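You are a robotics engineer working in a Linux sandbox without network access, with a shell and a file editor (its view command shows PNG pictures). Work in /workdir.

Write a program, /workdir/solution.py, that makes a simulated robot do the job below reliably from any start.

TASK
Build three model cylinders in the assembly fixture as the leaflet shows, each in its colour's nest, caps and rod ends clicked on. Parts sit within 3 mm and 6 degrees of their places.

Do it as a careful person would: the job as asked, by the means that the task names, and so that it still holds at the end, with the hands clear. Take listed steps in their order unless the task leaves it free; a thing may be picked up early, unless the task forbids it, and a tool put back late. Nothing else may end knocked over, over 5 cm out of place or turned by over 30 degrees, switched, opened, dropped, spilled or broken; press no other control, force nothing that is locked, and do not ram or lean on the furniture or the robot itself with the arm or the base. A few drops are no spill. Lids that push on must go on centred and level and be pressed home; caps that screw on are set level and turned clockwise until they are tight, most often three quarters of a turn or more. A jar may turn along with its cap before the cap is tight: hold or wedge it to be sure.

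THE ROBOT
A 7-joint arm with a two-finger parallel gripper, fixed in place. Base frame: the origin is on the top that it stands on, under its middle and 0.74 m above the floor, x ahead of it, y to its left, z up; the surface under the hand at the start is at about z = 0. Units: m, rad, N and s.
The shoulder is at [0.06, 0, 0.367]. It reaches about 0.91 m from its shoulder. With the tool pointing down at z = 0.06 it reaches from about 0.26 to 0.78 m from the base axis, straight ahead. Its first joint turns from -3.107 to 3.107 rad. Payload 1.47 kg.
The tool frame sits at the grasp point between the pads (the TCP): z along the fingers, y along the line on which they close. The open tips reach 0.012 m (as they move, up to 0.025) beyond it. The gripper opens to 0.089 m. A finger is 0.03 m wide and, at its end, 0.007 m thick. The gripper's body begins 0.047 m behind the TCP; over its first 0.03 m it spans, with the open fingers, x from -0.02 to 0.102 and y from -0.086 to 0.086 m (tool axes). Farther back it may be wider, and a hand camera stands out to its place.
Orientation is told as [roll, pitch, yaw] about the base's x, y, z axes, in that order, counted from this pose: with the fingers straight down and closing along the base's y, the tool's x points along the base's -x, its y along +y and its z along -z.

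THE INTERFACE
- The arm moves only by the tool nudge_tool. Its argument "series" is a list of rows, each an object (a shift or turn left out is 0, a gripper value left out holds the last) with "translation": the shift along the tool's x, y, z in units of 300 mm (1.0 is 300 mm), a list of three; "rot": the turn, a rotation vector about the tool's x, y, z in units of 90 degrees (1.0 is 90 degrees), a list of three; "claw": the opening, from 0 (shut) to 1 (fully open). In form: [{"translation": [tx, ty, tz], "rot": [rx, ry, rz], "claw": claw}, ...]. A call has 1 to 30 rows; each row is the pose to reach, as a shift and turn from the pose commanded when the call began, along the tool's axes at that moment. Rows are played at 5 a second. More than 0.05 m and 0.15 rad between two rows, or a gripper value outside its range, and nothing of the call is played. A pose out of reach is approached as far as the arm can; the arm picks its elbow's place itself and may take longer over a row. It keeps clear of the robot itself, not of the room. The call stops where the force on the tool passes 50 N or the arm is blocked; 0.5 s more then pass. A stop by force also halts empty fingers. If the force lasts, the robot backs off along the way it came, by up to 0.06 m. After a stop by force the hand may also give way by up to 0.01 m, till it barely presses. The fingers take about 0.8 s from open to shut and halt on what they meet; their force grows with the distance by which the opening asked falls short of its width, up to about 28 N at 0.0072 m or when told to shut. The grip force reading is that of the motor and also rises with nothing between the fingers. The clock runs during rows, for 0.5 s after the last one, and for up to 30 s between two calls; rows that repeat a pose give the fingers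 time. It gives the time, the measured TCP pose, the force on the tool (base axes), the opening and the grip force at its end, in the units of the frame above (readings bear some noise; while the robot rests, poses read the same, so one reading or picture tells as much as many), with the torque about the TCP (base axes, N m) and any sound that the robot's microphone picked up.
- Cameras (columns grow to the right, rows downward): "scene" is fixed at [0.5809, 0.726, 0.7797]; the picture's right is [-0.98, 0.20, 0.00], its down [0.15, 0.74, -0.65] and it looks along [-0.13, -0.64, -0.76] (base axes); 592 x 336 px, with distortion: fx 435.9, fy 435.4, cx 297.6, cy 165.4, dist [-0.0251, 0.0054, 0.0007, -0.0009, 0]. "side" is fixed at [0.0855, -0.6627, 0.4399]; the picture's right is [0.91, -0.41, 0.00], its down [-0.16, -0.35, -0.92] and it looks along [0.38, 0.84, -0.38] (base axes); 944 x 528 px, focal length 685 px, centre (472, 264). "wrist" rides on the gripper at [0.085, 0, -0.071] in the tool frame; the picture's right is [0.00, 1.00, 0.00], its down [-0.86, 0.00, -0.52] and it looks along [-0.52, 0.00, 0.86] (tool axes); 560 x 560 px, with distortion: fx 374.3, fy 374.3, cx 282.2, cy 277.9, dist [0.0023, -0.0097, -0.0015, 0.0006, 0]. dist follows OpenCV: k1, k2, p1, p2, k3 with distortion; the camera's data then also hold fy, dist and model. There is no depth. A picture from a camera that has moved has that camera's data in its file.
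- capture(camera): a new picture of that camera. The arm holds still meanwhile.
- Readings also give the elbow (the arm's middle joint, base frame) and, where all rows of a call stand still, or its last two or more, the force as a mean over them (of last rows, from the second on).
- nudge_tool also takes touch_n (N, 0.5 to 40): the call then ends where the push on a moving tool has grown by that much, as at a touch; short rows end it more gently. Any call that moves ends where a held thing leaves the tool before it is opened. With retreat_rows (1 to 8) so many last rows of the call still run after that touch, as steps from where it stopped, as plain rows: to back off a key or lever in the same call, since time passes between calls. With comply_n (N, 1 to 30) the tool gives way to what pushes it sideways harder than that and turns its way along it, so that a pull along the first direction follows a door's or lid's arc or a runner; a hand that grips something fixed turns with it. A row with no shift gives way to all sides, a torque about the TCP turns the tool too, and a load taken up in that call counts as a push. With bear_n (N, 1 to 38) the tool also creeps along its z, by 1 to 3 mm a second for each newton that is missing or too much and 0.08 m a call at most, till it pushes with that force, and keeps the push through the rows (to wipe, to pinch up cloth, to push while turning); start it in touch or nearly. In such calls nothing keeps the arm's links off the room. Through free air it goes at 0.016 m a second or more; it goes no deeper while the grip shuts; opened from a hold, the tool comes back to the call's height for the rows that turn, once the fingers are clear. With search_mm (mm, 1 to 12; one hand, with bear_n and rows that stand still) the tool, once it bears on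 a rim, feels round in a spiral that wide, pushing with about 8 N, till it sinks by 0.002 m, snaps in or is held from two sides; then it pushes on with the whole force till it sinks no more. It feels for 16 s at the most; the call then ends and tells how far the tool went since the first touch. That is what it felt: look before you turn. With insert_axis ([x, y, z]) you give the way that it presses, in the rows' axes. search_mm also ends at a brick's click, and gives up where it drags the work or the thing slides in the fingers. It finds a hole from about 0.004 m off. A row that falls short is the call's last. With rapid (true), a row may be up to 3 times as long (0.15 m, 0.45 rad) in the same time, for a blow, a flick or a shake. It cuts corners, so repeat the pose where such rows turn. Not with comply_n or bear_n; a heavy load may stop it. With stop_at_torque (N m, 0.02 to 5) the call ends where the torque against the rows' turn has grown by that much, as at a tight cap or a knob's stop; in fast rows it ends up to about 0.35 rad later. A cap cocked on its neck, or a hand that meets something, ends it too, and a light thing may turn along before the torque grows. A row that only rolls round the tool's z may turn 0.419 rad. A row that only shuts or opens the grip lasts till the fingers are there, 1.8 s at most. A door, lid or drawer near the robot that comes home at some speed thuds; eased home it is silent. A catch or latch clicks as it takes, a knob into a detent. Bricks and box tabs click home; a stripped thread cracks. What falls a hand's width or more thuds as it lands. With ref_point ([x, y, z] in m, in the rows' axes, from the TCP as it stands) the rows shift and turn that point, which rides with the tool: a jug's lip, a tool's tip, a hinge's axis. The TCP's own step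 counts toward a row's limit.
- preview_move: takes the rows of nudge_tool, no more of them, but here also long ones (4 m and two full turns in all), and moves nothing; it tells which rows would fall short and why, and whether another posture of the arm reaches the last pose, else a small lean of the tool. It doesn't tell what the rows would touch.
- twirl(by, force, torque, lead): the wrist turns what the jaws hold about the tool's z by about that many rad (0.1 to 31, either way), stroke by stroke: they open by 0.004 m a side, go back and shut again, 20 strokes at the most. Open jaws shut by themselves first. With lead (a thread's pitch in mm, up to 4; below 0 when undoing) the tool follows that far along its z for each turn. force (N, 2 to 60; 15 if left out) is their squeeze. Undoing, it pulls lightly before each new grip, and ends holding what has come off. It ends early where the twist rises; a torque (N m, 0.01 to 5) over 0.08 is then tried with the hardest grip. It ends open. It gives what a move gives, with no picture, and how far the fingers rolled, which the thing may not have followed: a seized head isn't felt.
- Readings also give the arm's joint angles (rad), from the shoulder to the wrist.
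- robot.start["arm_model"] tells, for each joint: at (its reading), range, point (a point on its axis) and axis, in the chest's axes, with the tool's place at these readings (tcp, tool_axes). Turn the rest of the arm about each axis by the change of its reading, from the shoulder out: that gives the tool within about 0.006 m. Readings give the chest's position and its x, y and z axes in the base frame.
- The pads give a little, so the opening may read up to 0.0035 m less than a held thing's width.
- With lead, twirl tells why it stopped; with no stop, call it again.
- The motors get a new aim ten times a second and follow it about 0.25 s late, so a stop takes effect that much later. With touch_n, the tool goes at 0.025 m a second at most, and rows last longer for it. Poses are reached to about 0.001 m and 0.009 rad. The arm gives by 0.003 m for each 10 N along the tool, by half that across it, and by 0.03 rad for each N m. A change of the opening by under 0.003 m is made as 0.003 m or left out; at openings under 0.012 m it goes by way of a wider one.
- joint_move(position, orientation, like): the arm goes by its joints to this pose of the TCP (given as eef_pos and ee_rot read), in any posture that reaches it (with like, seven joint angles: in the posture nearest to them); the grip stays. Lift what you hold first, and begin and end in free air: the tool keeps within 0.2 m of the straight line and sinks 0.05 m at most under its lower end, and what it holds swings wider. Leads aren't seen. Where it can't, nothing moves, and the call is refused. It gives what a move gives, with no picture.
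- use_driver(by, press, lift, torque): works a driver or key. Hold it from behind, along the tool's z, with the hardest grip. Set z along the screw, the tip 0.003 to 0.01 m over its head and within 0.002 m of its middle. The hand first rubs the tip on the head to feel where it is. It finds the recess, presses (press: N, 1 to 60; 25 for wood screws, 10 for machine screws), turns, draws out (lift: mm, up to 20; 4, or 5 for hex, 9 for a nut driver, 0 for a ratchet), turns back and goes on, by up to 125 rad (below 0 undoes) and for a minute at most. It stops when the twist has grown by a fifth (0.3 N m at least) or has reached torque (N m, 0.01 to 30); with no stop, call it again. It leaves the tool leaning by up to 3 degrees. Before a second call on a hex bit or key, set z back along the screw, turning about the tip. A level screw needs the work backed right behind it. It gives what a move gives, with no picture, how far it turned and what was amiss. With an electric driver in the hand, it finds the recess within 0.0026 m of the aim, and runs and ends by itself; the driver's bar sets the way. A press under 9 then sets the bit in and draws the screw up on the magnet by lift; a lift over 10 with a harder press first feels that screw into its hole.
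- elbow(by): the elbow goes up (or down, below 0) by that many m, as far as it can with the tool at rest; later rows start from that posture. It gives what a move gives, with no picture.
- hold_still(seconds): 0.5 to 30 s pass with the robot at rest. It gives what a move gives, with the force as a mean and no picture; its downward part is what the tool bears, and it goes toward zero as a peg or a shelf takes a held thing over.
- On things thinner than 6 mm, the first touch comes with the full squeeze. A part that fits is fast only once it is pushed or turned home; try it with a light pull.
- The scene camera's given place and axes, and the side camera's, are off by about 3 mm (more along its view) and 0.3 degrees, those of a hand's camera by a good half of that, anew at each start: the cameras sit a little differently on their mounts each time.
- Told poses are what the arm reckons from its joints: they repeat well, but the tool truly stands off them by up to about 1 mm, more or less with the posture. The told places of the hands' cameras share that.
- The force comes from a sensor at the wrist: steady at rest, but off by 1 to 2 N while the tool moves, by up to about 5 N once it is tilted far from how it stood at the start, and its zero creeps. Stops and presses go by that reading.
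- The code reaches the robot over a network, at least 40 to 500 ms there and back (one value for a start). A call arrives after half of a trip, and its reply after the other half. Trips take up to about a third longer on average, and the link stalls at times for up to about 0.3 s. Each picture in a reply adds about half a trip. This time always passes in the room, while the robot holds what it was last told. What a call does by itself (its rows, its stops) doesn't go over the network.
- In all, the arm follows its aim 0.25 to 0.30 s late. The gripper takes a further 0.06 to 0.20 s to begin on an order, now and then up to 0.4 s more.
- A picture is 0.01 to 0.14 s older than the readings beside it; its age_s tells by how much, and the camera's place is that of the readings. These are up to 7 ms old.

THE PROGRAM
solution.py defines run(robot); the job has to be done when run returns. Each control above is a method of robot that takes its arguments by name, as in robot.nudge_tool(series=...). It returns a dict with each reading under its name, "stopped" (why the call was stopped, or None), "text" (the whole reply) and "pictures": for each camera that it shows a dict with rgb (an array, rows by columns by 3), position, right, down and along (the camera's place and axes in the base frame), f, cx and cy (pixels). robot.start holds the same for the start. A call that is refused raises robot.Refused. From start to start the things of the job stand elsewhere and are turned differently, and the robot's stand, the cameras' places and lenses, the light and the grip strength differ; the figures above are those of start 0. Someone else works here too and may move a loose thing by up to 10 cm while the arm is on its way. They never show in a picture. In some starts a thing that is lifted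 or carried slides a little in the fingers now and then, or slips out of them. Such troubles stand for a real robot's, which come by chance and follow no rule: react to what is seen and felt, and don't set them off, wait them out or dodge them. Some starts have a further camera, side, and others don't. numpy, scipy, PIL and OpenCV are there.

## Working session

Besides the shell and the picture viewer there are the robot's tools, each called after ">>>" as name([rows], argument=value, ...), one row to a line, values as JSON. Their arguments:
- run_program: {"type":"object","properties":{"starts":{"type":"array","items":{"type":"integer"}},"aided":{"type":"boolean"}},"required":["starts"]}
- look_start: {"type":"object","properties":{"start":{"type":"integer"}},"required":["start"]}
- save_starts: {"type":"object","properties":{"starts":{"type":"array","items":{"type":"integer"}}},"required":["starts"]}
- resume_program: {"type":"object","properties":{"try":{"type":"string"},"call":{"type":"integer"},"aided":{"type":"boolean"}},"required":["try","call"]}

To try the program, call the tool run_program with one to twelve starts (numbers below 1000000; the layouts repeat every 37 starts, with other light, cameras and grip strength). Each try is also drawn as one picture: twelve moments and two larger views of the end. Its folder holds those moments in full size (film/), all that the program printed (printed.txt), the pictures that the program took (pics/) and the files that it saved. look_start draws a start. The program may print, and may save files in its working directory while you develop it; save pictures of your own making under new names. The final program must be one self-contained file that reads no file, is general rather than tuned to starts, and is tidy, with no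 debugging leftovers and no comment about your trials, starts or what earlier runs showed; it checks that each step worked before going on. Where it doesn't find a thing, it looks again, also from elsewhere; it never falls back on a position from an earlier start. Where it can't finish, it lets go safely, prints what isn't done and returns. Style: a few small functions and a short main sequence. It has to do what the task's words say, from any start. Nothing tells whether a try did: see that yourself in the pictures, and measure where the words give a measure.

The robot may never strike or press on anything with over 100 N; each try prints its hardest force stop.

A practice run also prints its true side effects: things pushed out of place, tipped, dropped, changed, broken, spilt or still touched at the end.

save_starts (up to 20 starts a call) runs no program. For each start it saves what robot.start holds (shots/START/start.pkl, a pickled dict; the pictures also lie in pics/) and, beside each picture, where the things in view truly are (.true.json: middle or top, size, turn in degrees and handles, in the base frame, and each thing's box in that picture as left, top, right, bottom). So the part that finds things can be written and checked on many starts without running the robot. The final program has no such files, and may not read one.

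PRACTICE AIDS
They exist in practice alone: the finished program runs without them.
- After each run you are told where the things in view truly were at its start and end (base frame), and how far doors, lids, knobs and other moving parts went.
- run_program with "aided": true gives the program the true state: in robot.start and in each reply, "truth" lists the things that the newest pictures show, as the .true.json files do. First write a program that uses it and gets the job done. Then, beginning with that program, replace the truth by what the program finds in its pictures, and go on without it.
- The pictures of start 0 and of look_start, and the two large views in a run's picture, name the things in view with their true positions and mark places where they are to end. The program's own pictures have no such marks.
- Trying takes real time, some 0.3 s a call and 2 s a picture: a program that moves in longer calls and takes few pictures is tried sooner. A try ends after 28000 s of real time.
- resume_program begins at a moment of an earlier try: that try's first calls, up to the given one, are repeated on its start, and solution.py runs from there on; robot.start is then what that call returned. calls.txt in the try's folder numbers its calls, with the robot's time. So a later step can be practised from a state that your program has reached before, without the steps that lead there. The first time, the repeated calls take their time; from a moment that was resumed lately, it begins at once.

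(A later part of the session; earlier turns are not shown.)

>>> run_program(starts=[55,51,54,56,47,38,40,41,42,43,45,46], aided=true)

```text
start 55: the program ran to its end; ended at 781 s after 386 calls; force stops 0; side effects: none; picture: runs/032_start55/film.png
truly, at the start (base frame, m): red housing middle [0.391, -0.377, 0.013], turned 157.0 degrees; large piston middle [0.649, -0.281, 0.024], turned 15.0 degrees; short spring middle [0.656, -0.375, 0.006], turned -138.0 degrees; black housing middle [0.38, -0.056, 0.013], turned -124.0 degrees; small piston middle [0.318, -0.142, 0.024], turned 36.0 degrees; short spring middle [0.594, -0.275, 0.006], turned -123.0 degrees; silver housing middle [0.534, -0.167, 0.013], turned -128.0 degrees; large piston middle [0.226, -0.297, 0.024], turned -156.0 degrees; short spring middle [0.361, -0.322, 0.006], turned 10.0 degrees; blue cap middle [0.141, -0.366, 0.006], turned -121.0 degrees; rod end middle [0.151, 0.011, 0.009], turned -28.0 degrees; blue cap middle [0.106, -0.224, 0.006], turned 126.0 degrees; rod end middle [0.193, -0.035, 0.009], turned 23.0 degrees; blue cap middle [0.003, -0.4, 0.006], turned 35.0 degrees; rod end middle [0.318, -0.283, 0.009], turned -75.0 degrees; leaflet middle [0.27, -0.53, 0.133], turned 179.0 degrees
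truly, at the end (base frame, m): red housing middle [0.425, -0.223, 0.022], turned 147.0 degrees; large piston middle [0.425, -0.224, 0.037], turned -45.0 degrees; short spring middle [0.35, -0.224, 0.025], turned 175.0 degrees; black housing middle [0.35, -0.223, 0.022], turned 161.0 degrees; small piston middle [0.35, -0.223, 0.037], turned -10.0 degrees; short spring middle [0.275, -0.224, 0.025], turned -159.0 degrees; silver housing middle [0.275, -0.223, 0.022], turned -176.0 degrees; large piston middle [0.274, -0.223, 0.037], turned -159.0 degrees; short spring middle [0.425, -0.225, 0.025], turned -27.0 degrees; blue cap middle [0.275, -0.223, 0.037], turned -129.0 degrees; rod end middle [0.274, -0.223, 0.061], turned -115.0 degrees; blue cap middle [0.425, -0.223, 0.037], turned 114.0 degrees; rod end middle [0.35, -0.223, 0.061], turned -57.0 degrees; blue cap middle [0.35, -0.223, 0.037], turned 50.0 degrees; rod end middle [0.425, -0.224, 0.062], turned -74.0 degrees; leaflet middle [0.27, -0.53, 0.133], turned 179.0 degrees
All three cylinders are built.

start 51: the program ran to its end; ended at 627 s after 313 calls; force stops 0; side effects: none; picture: runs/032_start51/film.png
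truly, at the start (base frame, m): red housing middle [0.339, 0.162, 0.013], turned 128.0 degrees; large piston middle [0.697, 0.239, 0.024], turned -63.0 degrees; short spring middle [0.591, 0.112, 0.006], turned 150.0 degrees; black housing middle [0.507, 0.24, 0.013], turned -139.0 degrees; small piston middle [0.664, 0.154, 0.024], turned 148.0 degrees; short spring middle [0.587, -0.056, 0.006], turned -6.0 degrees; silver housing middle [0.633, 0.067, 0.013], turned 47.0 degrees; large piston middle [0.567, 0.37, 0.024], turned 180.0 degrees; short spring middle [0.463, 0.211, 0.006], turned -22.0 degrees; blue cap middle [0.275, -0.155, 0.006], turned -133.0 degrees; rod end middle [0.389, 0.089, 0.009], turned 82.0 degrees; blue cap middle [0.26, -0.023, 0.006], turned -166.0 degrees; rod end middle [0.481, 0.014, 0.009], turned -86.0 degrees; blue cap middle [0.385, -0.147, 0.006], turned -50.0 degrees; rod end middle [0.175, -0.047, 0.009], turned 75.0 degrees; leaflet middle [0.697, -0.131, 0.133], turned -135.0 degrees
truly, at the end (base frame, m): red housing middle [0.529, 0.143, 0.022], turned 57.0 degrees; large piston middle [0.422, 0.037, 0.037], turned -129.0 degrees; short spring middle [0.423, 0.036, 0.025], turned 136.0 degrees; black housing middle [0.476, 0.09, 0.022], turned 109.0 degrees; small piston middle [0.476, 0.09, 0.037], turned 89.0 degrees; short spring middle [0.477, 0.089, 0.025], turned -53.0 degrees; silver housing middle [0.422, 0.037, 0.022], turned -6.0 degrees; large piston middle [0.529, 0.143, 0.037], turned 106.0 degrees; short spring middle [0.529, 0.143, 0.025], turned -86.0 degrees; blue cap middle [0.529, 0.143, 0.037], turned -137.0 degrees; rod end middle [0.529, 0.143, 0.061], turned 83.0 degrees; blue cap middle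 [0.476, 0.09, 0.037], turned 158.0 degrees; rod end middle [0.476, 0.09, 0.061], turned -86.0 degrees; blue cap middle [0.422, 0.037, 0.037], turned -73.0 degrees; rod end middle [0.422, 0.037, 0.061], turned 55.0 degrees; leaflet middle [0.697, -0.131, 0.133], turned -135.0 degrees
All three cylinders are built.

start 54: the program ran to its end; ended at 701 s after 359 calls; force stops 0; side effects: none; picture: runs/032_start54/film.png
truly, at the start (base frame, m): red housing middle [0.616, 0.304, 0.013], turned -16.0 degrees; large piston middle [0.502, 0.384, 0.024], turned 143.0 degrees; short spring middle [0.4, 0.281, 0.006], turned 105.0 degrees; black housing middle [0.811, 0.22, 0.013], turned -97.0 degrees; small piston middle [0.519, 0.321, 0.024], turned 162.0 degrees; short spring middle [0.369, 0.218, 0.006], turned -132.0 degrees; silver housing middle [0.661, 0.217, 0.013], turned 23.0 degrees; large piston middle [0.431, 0.331, 0.024], turned 111.0 degrees; short spring middle [0.528, 0.179, 0.006], turned 43.0 degrees; blue cap middle [0.435, 0.036, 0.006], turned -152.0 degrees; rod end middle [0.321, -0.051, 0.009], turned 85.0 degrees; blue cap middle [0.215, 0.148, 0.006], turned 115.0 degrees; rod end middle [0.301, 0.204, 0.009], turned 123.0 degrees; blue cap middle [0.29, 0.321, 0.006], turned -165.0 degrees; rod end middle [0.396, -0.016, 0.009], turned -36.0 degrees; leaflet middle [0.599, -0.066, 0.133], turned -133.0 degrees
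truly, at the end (base frame, m): red housing middle [0.458, 0.213, 0.022], turned -91.0 degrees; large piston middle [0.352, 0.108, 0.037], turned 69.0 degrees; short spring middle [0.354, 0.108, 0.025], turned 41.0 degrees; black housing middle [0.405, 0.16, 0.022], turned -152.0 degrees; small piston middle [0.405, 0.16, 0.037], turned 80.0 degrees; short spring middle [0.406, 0.16, 0.025], turned -127.0 degrees; silver housing middle [0.352, 0.108, 0.022], turned -96.0 degrees; large piston middle [0.458, 0.213, 0.037], turned 21.0 degrees; short spring middle [0.457, 0.212, 0.025], turned -51.0 degrees; blue cap middle [0.458, 0.213, 0.037], turned 156.0 degrees; rod end middle [0.458, 0.213, 0.061], turned 48.0 degrees; blue cap middle [0.352, 0.108, 0.037], turned 31.0 degrees; rod end middle [0.352, 0.108, 0.061], turned 38.0 degrees; blue cap middle [0.405, 0.16, 0.037], turned 98.0 degrees; rod end middle [0.406, 0.16, 0.062], turned -81.0 degrees; leaflet middle [0.599, -0.066, 0.133], turned -133.0 degrees
All three cylinders are built.

start 56: the program ran to its end; ended at 637 s after 326 calls; force stops 0; side effects: none; picture: runs/032_start56/film.png
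truly, at the start (base frame, m): red housing middle [0.704, 0.169, 0.013], turned 82.0 degrees; large piston middle [0.71, 0.262, 0.024], turned 155.0 degrees; short spring middle [0.56, 0.051, 0.006], turned -9.0 degrees; black housing middle [0.324, 0.259, 0.013], turned 28.0 degrees; small piston middle [0.47, 0.283, 0.024], turned -99.0 degrees; short spring middle [0.561, 0.12, 0.006], turned 17.0 degrees; silver housing middle [0.607, 0.25, 0.013], turned -146.0 degrees; large piston middle [0.428, 0.397, 0.024], turned -135.0 degrees; short spring middle [0.291, 0.002, 0.006], turned 126.0 degrees; blue cap middle [0.437, 0.215, 0.006], turned 14.0 degrees; rod end middle [0.368, -0.185, 0.009], turned 0.0 degrees; blue cap middle [0.353, 0.111, 0.006], turned 87.0 degrees; rod end middle [0.461, -0.048, 0.009], turned -32.0 degrees; blue cap middle [0.455, -0.256, 0.006], turned 43.0 degrees; rod end middle [0.287, -0.075, 0.009], turned -110.0 degrees; leaflet middle [0.682, -0.112, 0.133], turned -137.0 degrees
truly, at the end (base frame, m): red housing middle [0.493, 0.108, 0.022], turned 23.0 degrees; large piston middle [0.388, 0.002, 0.037], turned 89.0 degrees; short spring middle [0.491, 0.106, 0.025], turned -57.0 degrees; black housing middle [0.441, 0.055, 0.022], turned -59.0 degrees; small piston middle [0.441, 0.055, 0.037], turned 179.0 degrees; short spring middle [0.389, 0.001, 0.025], turned -51.0 degrees; silver housing middle [0.388, 0.002, 0.022], turned 146.0 degrees; large piston middle [0.493, 0.107, 0.037], turned 137.0 degrees; short spring middle [0.439, 0.054, 0.025], turned 82.0 degrees; blue cap middle [0.441, 0.055, 0.037], turned -60.0 degrees; rod end middle [0.441, 0.055, 0.061], turned -13.0 degrees; blue cap middle [0.388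, 0.002, 0.037], turned 24.0 degrees; rod end middle [0.493, 0.108, 0.062], turned -70.0 degrees; blue cap middle [0.493, 0.108, 0.037], turned 125.0 degrees; rod end middle [0.388, 0.002, 0.062], turned -140.0 degrees; leaflet middle [0.682, -0.113, 0.133], turned -137.0 degrees
All three cylinders are built.

start 47: the program ran to its end; ended at 627 s after 330 calls; force stops 0; side effects: none; picture: runs/032_start47/film.png
truly, at the start (base frame, m): red housing middle [0.672, 0.099, 0.013], turned 159.0 degrees; large piston middle [0.614, 0.45, 0.024], turned -30.0 degrees; short spring middle [0.331, -0.119, 0.006], turned -107.0 degrees; black housing middle [0.729, 0.238, 0.013], turned -1.0 degrees; small piston middle [0.871, 0.22, 0.024], turned -36.0 degrees; short spring middle [0.671, 0.281, 0.006], turned 174.0 degrees; silver housing middle [0.554, 0.335, 0.013], turned 63.0 degrees; large piston middle [0.523, 0.403, 0.024], turned 124.0 degrees; short spring middle [0.545, 0.016, 0.006], turned -89.0 degrees; blue cap middle [0.351, 0.227, 0.006], turned -97.0 degrees; rod end middle [0.423, 0.197, 0.009], turned -94.0 degrees; blue cap middle [0.457, -0.05, 0.006], turned -85.0 degrees; rod end middle [0.293, 0.034, 0.009], turned 41.0 degrees; blue cap middle [0.418, -0.121, 0.006], turned -177.0 degrees; rod end middle [0.5, 0.04, 0.009], turned 14.0 degrees; leaflet middle [0.732, -0.096, 0.133], turned -135.0 degrees
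truly, at the end (base frame, m): red housing middle [0.564, 0.178, 0.022], turned 108.0 degrees; large piston middle [0.564, 0.178, 0.037], turned -109.0 degrees; short spring middle [0.511, 0.125, 0.025], turned -124.0 degrees; black housing middle [0.511, 0.126, 0.022], turned -68.0 degrees; small piston middle [0.51, 0.126, 0.037], turned -98.0 degrees; short spring middle [0.564, 0.177, 0.025], turned 101.0 degrees; silver housing middle [0.458, 0.072, 0.022], turned -17.0 degrees; large piston middle [0.458, 0.072, 0.037], turned 41.0 degrees; short spring middle [0.457, 0.074, 0.025], turned -132.0 degrees; blue cap middle [0.458, 0.072, 0.037], turned 180.0 degrees; rod end middle [0.51, 0.126, 0.061], turned -170.0 degrees; blue cap middle [0.564, 0.178, 0.038], turned -122.0 degrees; rod end middle [0.458, 0.072, 0.061], turned -11.0 degrees; blue cap middle [0.511, 0.126, 0.037], turned 153.0 degrees; rod end middle [0.564, 0.178, 0.061], turned 14.0 degrees; leaflet middle [0.732, -0.096, 0.133], turned -135.0 degrees
All three cylinders are built.

start 38: the program ran to its end; ended at 664 s after 324 calls; force stops 0; side effects: none; picture: runs/032_start38/film.png
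truly, at the start (base frame, m): red housing middle [0.614, 0.066, 0.013], turned -5.0 degrees; large piston middle [0.49, 0.2, 0.024], turned -111.0 degrees; short spring middle [0.731, 0.239, 0.006], turned 37.0 degrees; black housing middle [0.646, 0.452, 0.013], turned -15.0 degrees; small piston middle [0.673, 0.294, 0.024], turned 167.0 degrees; short spring middle [0.491, -0.026, 0.006], turned -51.0 degrees; silver housing middle [0.674, 0.111, 0.013], turned -137.0 degrees; large piston middle [0.559, 0.017, 0.024], turned -48.0 degrees; short spring middle [0.392, 0.241, 0.006], turned 69.0 degrees; blue cap middle [0.346, 0.072, 0.006], turned 36.0 degrees; rod end middle [0.514, -0.114, 0.009], turned -178.0 degrees; blue cap middle [0.351, 0.157, 0.006], turned 129.0 degrees; rod end middle [0.359, -0.21, 0.009], turned 151.0 degrees; blue cap middle [0.417, -0.111, 0.006], turned -151.0 degrees; rod end middle [0.304, -0.06, 0.009], turned -132.0 degrees; leaflet middle [0.722, -0.093, 0.133], turned -133.0 degrees
truly, at the end (base frame, m): red housing middle [0.528, 0.143, 0.022], turned -52.0 degrees; large piston middle [0.423, 0.037, 0.037], turned -165.0 degrees; short spring middle [0.53, 0.143, 0.025], turned -22.0 degrees; black housing middle [0.476, 0.089, 0.022], turned -89.0 degrees; small piston middle [0.475, 0.089, 0.037], turned 107.0 degrees; short spring middle [0.424, 0.038, 0.025], turned -78.0 degrees; silver housing middle [0.423, 0.037, 0.022], turned 177.0 degrees; large piston middle [0.529, 0.143, 0.037], turned -82.0 degrees; short spring middle [0.475, 0.089, 0.025], turned -9.0 degrees; blue cap middle [0.476, 0.089, 0.037], turned 12.0 degrees; rod end middle [0.475, 0.089, 0.061], turned 130.0 degrees; blue cap middle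 [0.423, 0.037, 0.037], turned 62.0 degrees; rod end middle [0.423, 0.037, 0.061], turned 146.0 degrees; blue cap middle [0.528, 0.143, 0.037], turned -175.0 degrees; rod end middle [0.529, 0.143, 0.061], turned -156.0 degrees; leaflet middle [0.722, -0.093, 0.133], turned -133.0 degrees
All three cylinders are built.

start 40: the program ran to its end; ended at 586 s after 311 calls; force stops 0; side effects: none; picture: runs/032_start40/film.png
truly, at the start (base frame, m): red housing middle [0.268, 0.341, 0.013], turned -16.0 degrees; large piston middle [0.152, 0.299, 0.024], turned 73.0 degrees; short spring middle [0.259, 0.289, 0.006], turned 152.0 degrees; black housing middle [0.12, 0.437, 0.013], turned 32.0 degrees; small piston middle [0.359, 0.296, 0.024], turned -130.0 degrees; short spring middle [0.601, 0.139, 0.006], turned -123.0 degrees; silver housing middle [0.253, 0.108, 0.013], turned 157.0 degrees; large piston middle [0.393, 0.087, 0.024], turned -111.0 degrees; short spring middle [0.352, 0.389, 0.006], turned -161.0 degrees; blue cap middle [0.634, 0.283, 0.006], turned -51.0 degrees; rod end middle [0.564, 0.293, 0.009], turned 82.0 degrees; blue cap middle [0.576, 0.014, 0.006], turned -155.0 degrees; rod end middle [0.729, 0.085, 0.009], turned -24.0 degrees; blue cap middle [0.469, 0.309, 0.006], turned -108.0 degrees; rod end middle [0.562, 0.386, 0.009], turned -96.0 degrees
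truly, at the end (base frame, m): red housing middle [0.375, 0.223, 0.022], turned 15.0 degrees; large piston middle [0.375, 0.223, 0.037], turned 88.0 degrees; black housing middle [0.45, 0.223, 0.022], turned 40.0 degrees; small piston middle [0.45, 0.223, 0.037], turned -81.0 degrees; short spring middle [0.374, 0.223, 0.025], turned -61.0 degrees; silver housing middle [0.525, 0.223, 0.022], turned -143.0 degrees; large piston middle [0.525, 0.223, 0.037], turned -33.0 degrees; short spring middle [0.449, 0.224, 0.025], turned -131.0 degrees; blue cap middle [0.45, 0.223, 0.037], turned 9.0 degrees; rod end middle [0.525, 0.223, 0.061], turned 156.0 degrees; blue cap middle [0.375, 0.223, 0.037], turned -64.0 degrees; rod end middle [0.375, 0.223, 0.061], turned 57.0 degrees; blue cap middle [0.524, 0.223, 0.038], turned -56.0 degrees; rod end middle [0.45, 0.223, 0.061], turned -44.0 degrees; leaflet middle [0.45, 0.536, 0.133], turned 0.0 degrees
All three cylinders are built.

start 41: the program ran to its end; ended at 606 s after 335 calls; force stops 0; side effects: none; picture: runs/032_start41/film.png
truly, at the start (base frame, m): red housing middle [0.758, 0.136, 0.013], turned 157.0 degrees; large piston middle [0.679, 0.141, 0.024], turned -174.0 degrees; short spring middle [0.552, 0.238, 0.006], turned 10.0 degrees; black housing middle [0.71, 0.238, 0.013], turned 112.0 degrees; small piston middle [0.548, 0.082, 0.024], turned 92.0 degrees; short spring middle [0.629, 0.241, 0.006], turned -99.0 degrees; silver housing middle [0.55, 0.292, 0.013], turned -96.0 degrees; large piston middle [0.653, 0.314, 0.024], turned -53.0 degrees; short spring middle [0.389, 0.447, 0.006], turned -92.0 degrees; blue cap middle [0.441, 0.022, 0.006], turned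 -72.0 degrees; rod end middle [0.37, 0.293, 0.009], turned -50.0 degrees; blue cap middle [0.464, 0.319, 0.006], turned -98.0 degrees; rod end middle [0.458, 0.378, 0.009], turned 12.0 degrees; blue cap middle [0.251, 0.103, 0.006], turned -139.0 degrees; rod end middle [0.166, 0.174, 0.009], turned 34.0 degrees; leaflet middle [0.45, -0.136, 0.133], turned -180.0 degrees
truly, at the end (base frame, m): red housing middle [0.525, 0.177, 0.022], turned -121.0 degrees; large piston middle [0.375, 0.177, 0.037], turned -98.0 degrees; short spring middle [0.375, 0.177, 0.025], turned 13.0 degrees; black housing middle [0.45, 0.176, 0.022], turned 180.0 degrees; small piston middle [0.449, 0.176, 0.037], turned 174.0 degrees; silver housing middle [0.375, 0.177, 0.022], turned -35.0 degrees; large piston middle [0.525, 0.177, 0.037], turned 8.0 degrees; short spring middle [0.526, 0.175, 0.025], turned -46.0 degrees; blue cap middle [0.45, 0.176, 0.037], turned 17.0 degrees; rod end middle [0.376, 0.177, 0.062], turned -5.0 degrees; blue cap middle [0.375, 0.177, 0.037], turned -46.0 degrees; rod end middle [0.525, 0.177, 0.062], turned 57.0 degrees; blue cap middle [0.525, 0.177, 0.038], turned -79.0 degrees; rod end middle [0.449, 0.176, 0.061], turned 101.0 degrees; leaflet middle [0.45, -0.136, 0.133], turned -180.0 degrees
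All three cylinders are built.

start 42: the program ran to its end; ended at 749 s after 348 calls; force stops 0; side effects: none; picture: runs/032_start42/film.png
truly, at the start (base frame, m): red housing middle [0.38, 0.287, 0.013], turned -12.0 degrees; large piston middle [0.466, 0.29, 0.024], turned 35.0 degrees; short spring middle [0.733, 0.301, 0.006], turned 22.0 degrees; black housing middle [0.674, 0.386, 0.013], turned 145.0 degrees; small piston middle [0.585, 0.352, 0.024], turned 167.0 degrees; short spring middle [0.317, -0.054, 0.006], turned 114.0 degrees; silver housing middle [0.652, 0.119, 0.013], turned 4.0 degrees; large piston middle [0.465, 0.062, 0.024], turned -129.0 degrees; short spring middle [0.598, 0.186, 0.006], turned -18.0 degrees; blue cap middle [0.213, 0.142, 0.006], turned -39.0 degrees; rod end middle [0.482, -0.011, 0.009], turned 21.0 degrees; blue cap middle [0.556, 0.092, 0.006], turned 28.0 degrees; rod end middle [0.508, 0.119, 0.009], turned -172.0 degrees; blue cap middle [0.389, -0.044, 0.006], turned -22.0 degrees; rod end middle [0.387, 0.198, 0.009], turned 167.0 degrees; leaflet middle [0.716, -0.036, 0.133], turned -135.0 degrees
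truly, at the end (base frame, m): red housing middle [0.529, 0.214, 0.022], turned -93.0 degrees; large piston middle [0.529, 0.214, 0.037], turned -33.0 degrees; short spring middle [0.423, 0.108, 0.025], turned -32.0 degrees; black housing middle [0.475, 0.16, 0.022], turned 68.0 degrees; small piston middle [0.475, 0.16, 0.037], turned 79.0 degrees; short spring middle [0.53, 0.214, 0.025], turned 101.0 degrees; silver housing middle [0.423, 0.107, 0.022], turned -49.0 degrees; large piston middle [0.423, 0.108, 0.037], turned -167.0 degrees; short spring middle [0.475, 0.159, 0.025], turned -51.0 degrees; blue cap middle [0.529, 0.214, 0.038], turned -120.0 degrees; rod end middle [0.476, 0.161, 0.062], turned -24.0 degrees; blue cap middle [0.423, 0.107, 0.037], turned -18.0 degrees; rod end middle [0.529, 0.214, 0.062], turned -172.0 degrees; blue cap middle [0.475, 0.16, 0.038], turned -59.0 degrees; rod end middle [0.423, 0.108, 0.061], turned 95.0 degrees; leaflet middle [0.716, -0.036, 0.133], turned -135.0 degrees
All three cylinders are built.

start 43: the program ran to its end; ended at 742 s after 368 calls; force stops 0; side effects: none; picture: runs/032_start43/film.png
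truly, at the start (base frame, m): red housing middle [0.641, 0.383, 0.013], turned -92.0 degrees; large piston middle [0.602, 0.271, 0.024], turned 171.0 degrees; short spring middle [0.562, -0.015, 0.006], turned 62.0 degrees; black housing middle [0.751, 0.292, 0.013], turned 124.0 degrees; small piston middle [0.372, 0.2, 0.024], turned 28.0 degrees; short spring middle [0.265, 0.027, 0.006], turned 157.0 degrees; silver housing middle [0.439, 0.155, 0.013], turned 154.0 degrees; large piston middle [0.542, 0.216, 0.024], turned 97.0 degrees; short spring middle [0.26, 0.132, 0.006], turned 26.0 degrees; blue cap middle [0.353, 0.082, 0.006], turned -156.0 degrees; rod end middle [0.212, 0.169, 0.009], turned 47.0 degrees; blue cap middle [0.526, 0.033, 0.006], turned -31.0 degrees; rod end middle [0.238, -0.076, 0.009], turned 120.0 degrees; blue cap middle [0.472, -0.042, 0.006], turned 138.0 degrees; rod end middle [0.373, -0.1, 0.009], turned -73.0 degrees
truly, at the end (base frame, m): red housing middle [0.493, 0.107, 0.022], turned -158.0 degrees; large piston middle [0.493, 0.107, 0.037], turned 108.0 degrees; short spring middle [0.388, 0.002, 0.025], turned 26.0 degrees; black housing middle [0.441, 0.055, 0.022], turned 62.0 degrees; small piston middle [0.441, 0.055, 0.037], turned -34.0 degrees; short spring middle [0.443, 0.055, 0.025], turned 108.0 degrees; silver housing middle [0.387, 0.002, 0.022], turned 154.0 degrees; large piston middle [0.387, 0.002, 0.037], turned 30.0 degrees; short spring middle [0.491, 0.108, 0.025], turned -28.0 degrees; blue cap middle [0.493, 0.107, 0.037], turned -169.0 degrees; rod end middle [0.493, 0.107, 0.062], turned -89.0 degrees; blue cap middle [0.441, 0.055, 0.037], turned -55.0 degrees; rod end middle [0.441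, 0.055, 0.061], turned 105.0 degrees; blue cap middle [0.387, 0.002, 0.037], turned 101.0 degrees; rod end middle [0.388, 0.002, 0.062], turned -102.0 degrees; leaflet middle [0.679, -0.103, 0.133], turned -131.0 degrees
All three cylinders are built.

start 45: the program ran to its end; ended at 739 s after 387 calls; force stops 0; side effects: none; picture: runs/032_start45/film.png
truly, at the start (base frame, m): red housing middle [0.232, 0.396, 0.013], turned 115.0 degrees; large piston middle [0.196, 0.069, 0.024], turned 160.0 degrees; short spring middle [0.536, 0.153, 0.006], turned 80.0 degrees; black housing middle [0.16, 0.43, 0.013], turned 66.0 degrees; small piston middle [0.206, 0.255, 0.024], turned 74.0 degrees; short spring middle [0.646, 0.367, 0.006], turned 15.0 degrees; silver housing middle [0.328, 0.055, 0.013], turned 3.0 degrees; large piston middle [0.322, 0.289, 0.024], turned 92.0 degrees; short spring middle [0.442, 0.316, 0.006], turned 112.0 degrees; blue cap middle [0.642, 0.167, 0.006], turned -65.0 degrees; rod end middle [0.73, 0.173, 0.009], turned 70.0 degrees; blue cap middle [0.311, 0.136, 0.006], turned -120.0 degrees; rod end middle [0.65, -0.019, 0.009], turned -15.0 degrees; blue cap middle [0.538, 0.373, 0.006], turned 115.0 degrees; rod end middle [0.853, 0.146, 0.009], turned -3.0 degrees
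truly, at the end (base frame, m): red housing middle [0.375, 0.222, 0.022], turned 159.0 degrees; large piston middle [0.375, 0.222, 0.037], turned -125.0 degrees; black housing middle [0.45, 0.223, 0.022], turned 80.0 degrees; small piston middle [0.45, 0.223, 0.037], turned 105.0 degrees; silver housing middle [0.525, 0.223, 0.022], turned 78.0 degrees; large piston middle [0.525, 0.223, 0.037], turned 139.0 degrees; blue cap middle [0.375, 0.222, 0.037], turned 8.0 degrees; rod end middle [0.45, 0.223, 0.061], turned 144.0 degrees; blue cap middle [0.45, 0.223, 0.037], turned -21.0 degrees; rod end middle [0.525, 0.223, 0.061], turned 75.0 degrees; blue cap middle [0.525, 0.223, 0.038], turned 167.0 degrees; rod end middle [0.375, 0.222, 0.061], turned 78.0 degrees; leaflet middle [0.45, 0.536, 0.133], turned 0.0 degrees
All three cylinders are built.

start 46: the program ran to its end; ended at 730 s after 355 calls; force stops 0; side effects: none; picture: runs/032_start46/film.png
truly, at the start (base frame, m): red housing middle [0.568, -0.019, 0.013], turned -111.0 degrees; large piston middle [0.538, 0.362, 0.024], turned 34.0 degrees; short spring middle [0.623, 0.172, 0.006], turned 57.0 degrees; black housing middle [0.649, 0.371, 0.013], turned -57.0 degrees; small piston middle [0.669, 0.057, 0.024], turned 108.0 degrees; short spring middle [0.782, 0.141, 0.006], turned -141.0 degrees; silver housing middle [0.683, 0.249, 0.013], turned -111.0 degrees; large piston middle [0.761, 0.225, 0.024], turned -130.0 degrees; short spring middle [0.214, -0.204, 0.006], turned -93.0 degrees; blue cap middle [0.411, -0.122, 0.006], turned 101.0 degrees; rod end middle [0.479, -0.022, 0.009], turned 112.0 degrees; blue cap middle [0.255, -0.141, 0.006], turned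 1.0 degrees; rod end middle [0.526, 0.017, 0.009], turned -124.0 degrees; blue cap middle [0.329, 0.068, 0.006], turned -29.0 degrees; rod end middle [0.39, -0.311, 0.009], turned -59.0 degrees; leaflet middle [0.698, -0.122, 0.133], turned -135.0 degrees
truly, at the end (base frame, m): red housing middle [0.529, 0.143, 0.022], turned -157.0 degrees; short spring middle [0.476, 0.089, 0.025], turned -16.0 degrees; black housing middle [0.476, 0.09, 0.022], turned -133.0 degrees; small piston middle [0.476, 0.09, 0.037], turned 55.0 degrees; short spring middle [0.424, 0.036, 0.025], turned 177.0 degrees; silver housing middle [0.423, 0.037, 0.022], turned -179.0 degrees; large piston middle [0.529, 0.143, 0.037], turned 170.0 degrees; short spring middle [0.528, 0.141, 0.025], turned -76.0 degrees; blue cap middle [0.476, 0.09, 0.037], turned 78.0 degrees; rod end middle [0.476, 0.09, 0.061], turned 67.0 degrees; blue cap middle [0.423, 0.037, 0.037], turned -8.0 degrees; rod end middle [0.423, 0.037, 0.061], turned -169.0 degrees; blue cap middle [0.529, 0.143, 0.037], turned -83.0 degrees; rod end middle [0.529, 0.143, 0.061], turned -59.0 degrees; leaflet middle [0.698, -0.122, 0.133], turned -135.0 degrees
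All three cylinders are built.
```

```bash
cd /workdir && ls && wc -l src/*.py && cat build.sh
```

```text
__pycache__
base.py
build.sh
cam.py
cs.py
dev.py
ds.py
e1.py
e2.py
e3.py
e4.py
e5.py
e6.py
e7.py
ed.py
el.py
ev.py
ev2.py
inject.py
lg.sh
mont.py
off.py
offset.py
pics
replay.py
resume.py
runs
shots
sm.py
solution.py
src
src_v1
src_v2
src_v3
start0
t1.py
t10.py
t11.py
t12.py
t13.py
t14.py
t15.py
t16.py
t17.py
t18.py
t19.py
t2.py
t20.py
t21.py
t22.py
t23.py
t24.py
t25.py
t26.py
t27.py
t28.py
t29.py
t3.py
t30.py
t31.py
t32.py
t33.py
t34.py
t35.py
t36.py
t37.py
t38.py
t39.py
t4.py
t5.py
t6.py
t6b.py
t7.py
t8.py
t9.py
tr.py
ts.sh
vis.py
  181 src/10_head.py
   85 src/20_view.py
   56 src/30_fixture.py
  146 src/40_parts.py
   95 src/45_fallen.py
  107 src/50_bench.py
  146 src/60_arm.py
  142 src/70_plan.py
  114 src/80_look.py
  190 src/90_job.py
 1262 total
#!/bin/bash
cd /workdir
if [ "$1" = dev ]; then cat src/[0-9]*.py dev.py > solution.py; else cat src/[0-9]*.py | grep -v '^ *dbg(' > solution.py; fi
[ -n "$2" ] && cat $2.py >> solution.py
python3 -m py_compile solution.py && wc -l solution.py
```

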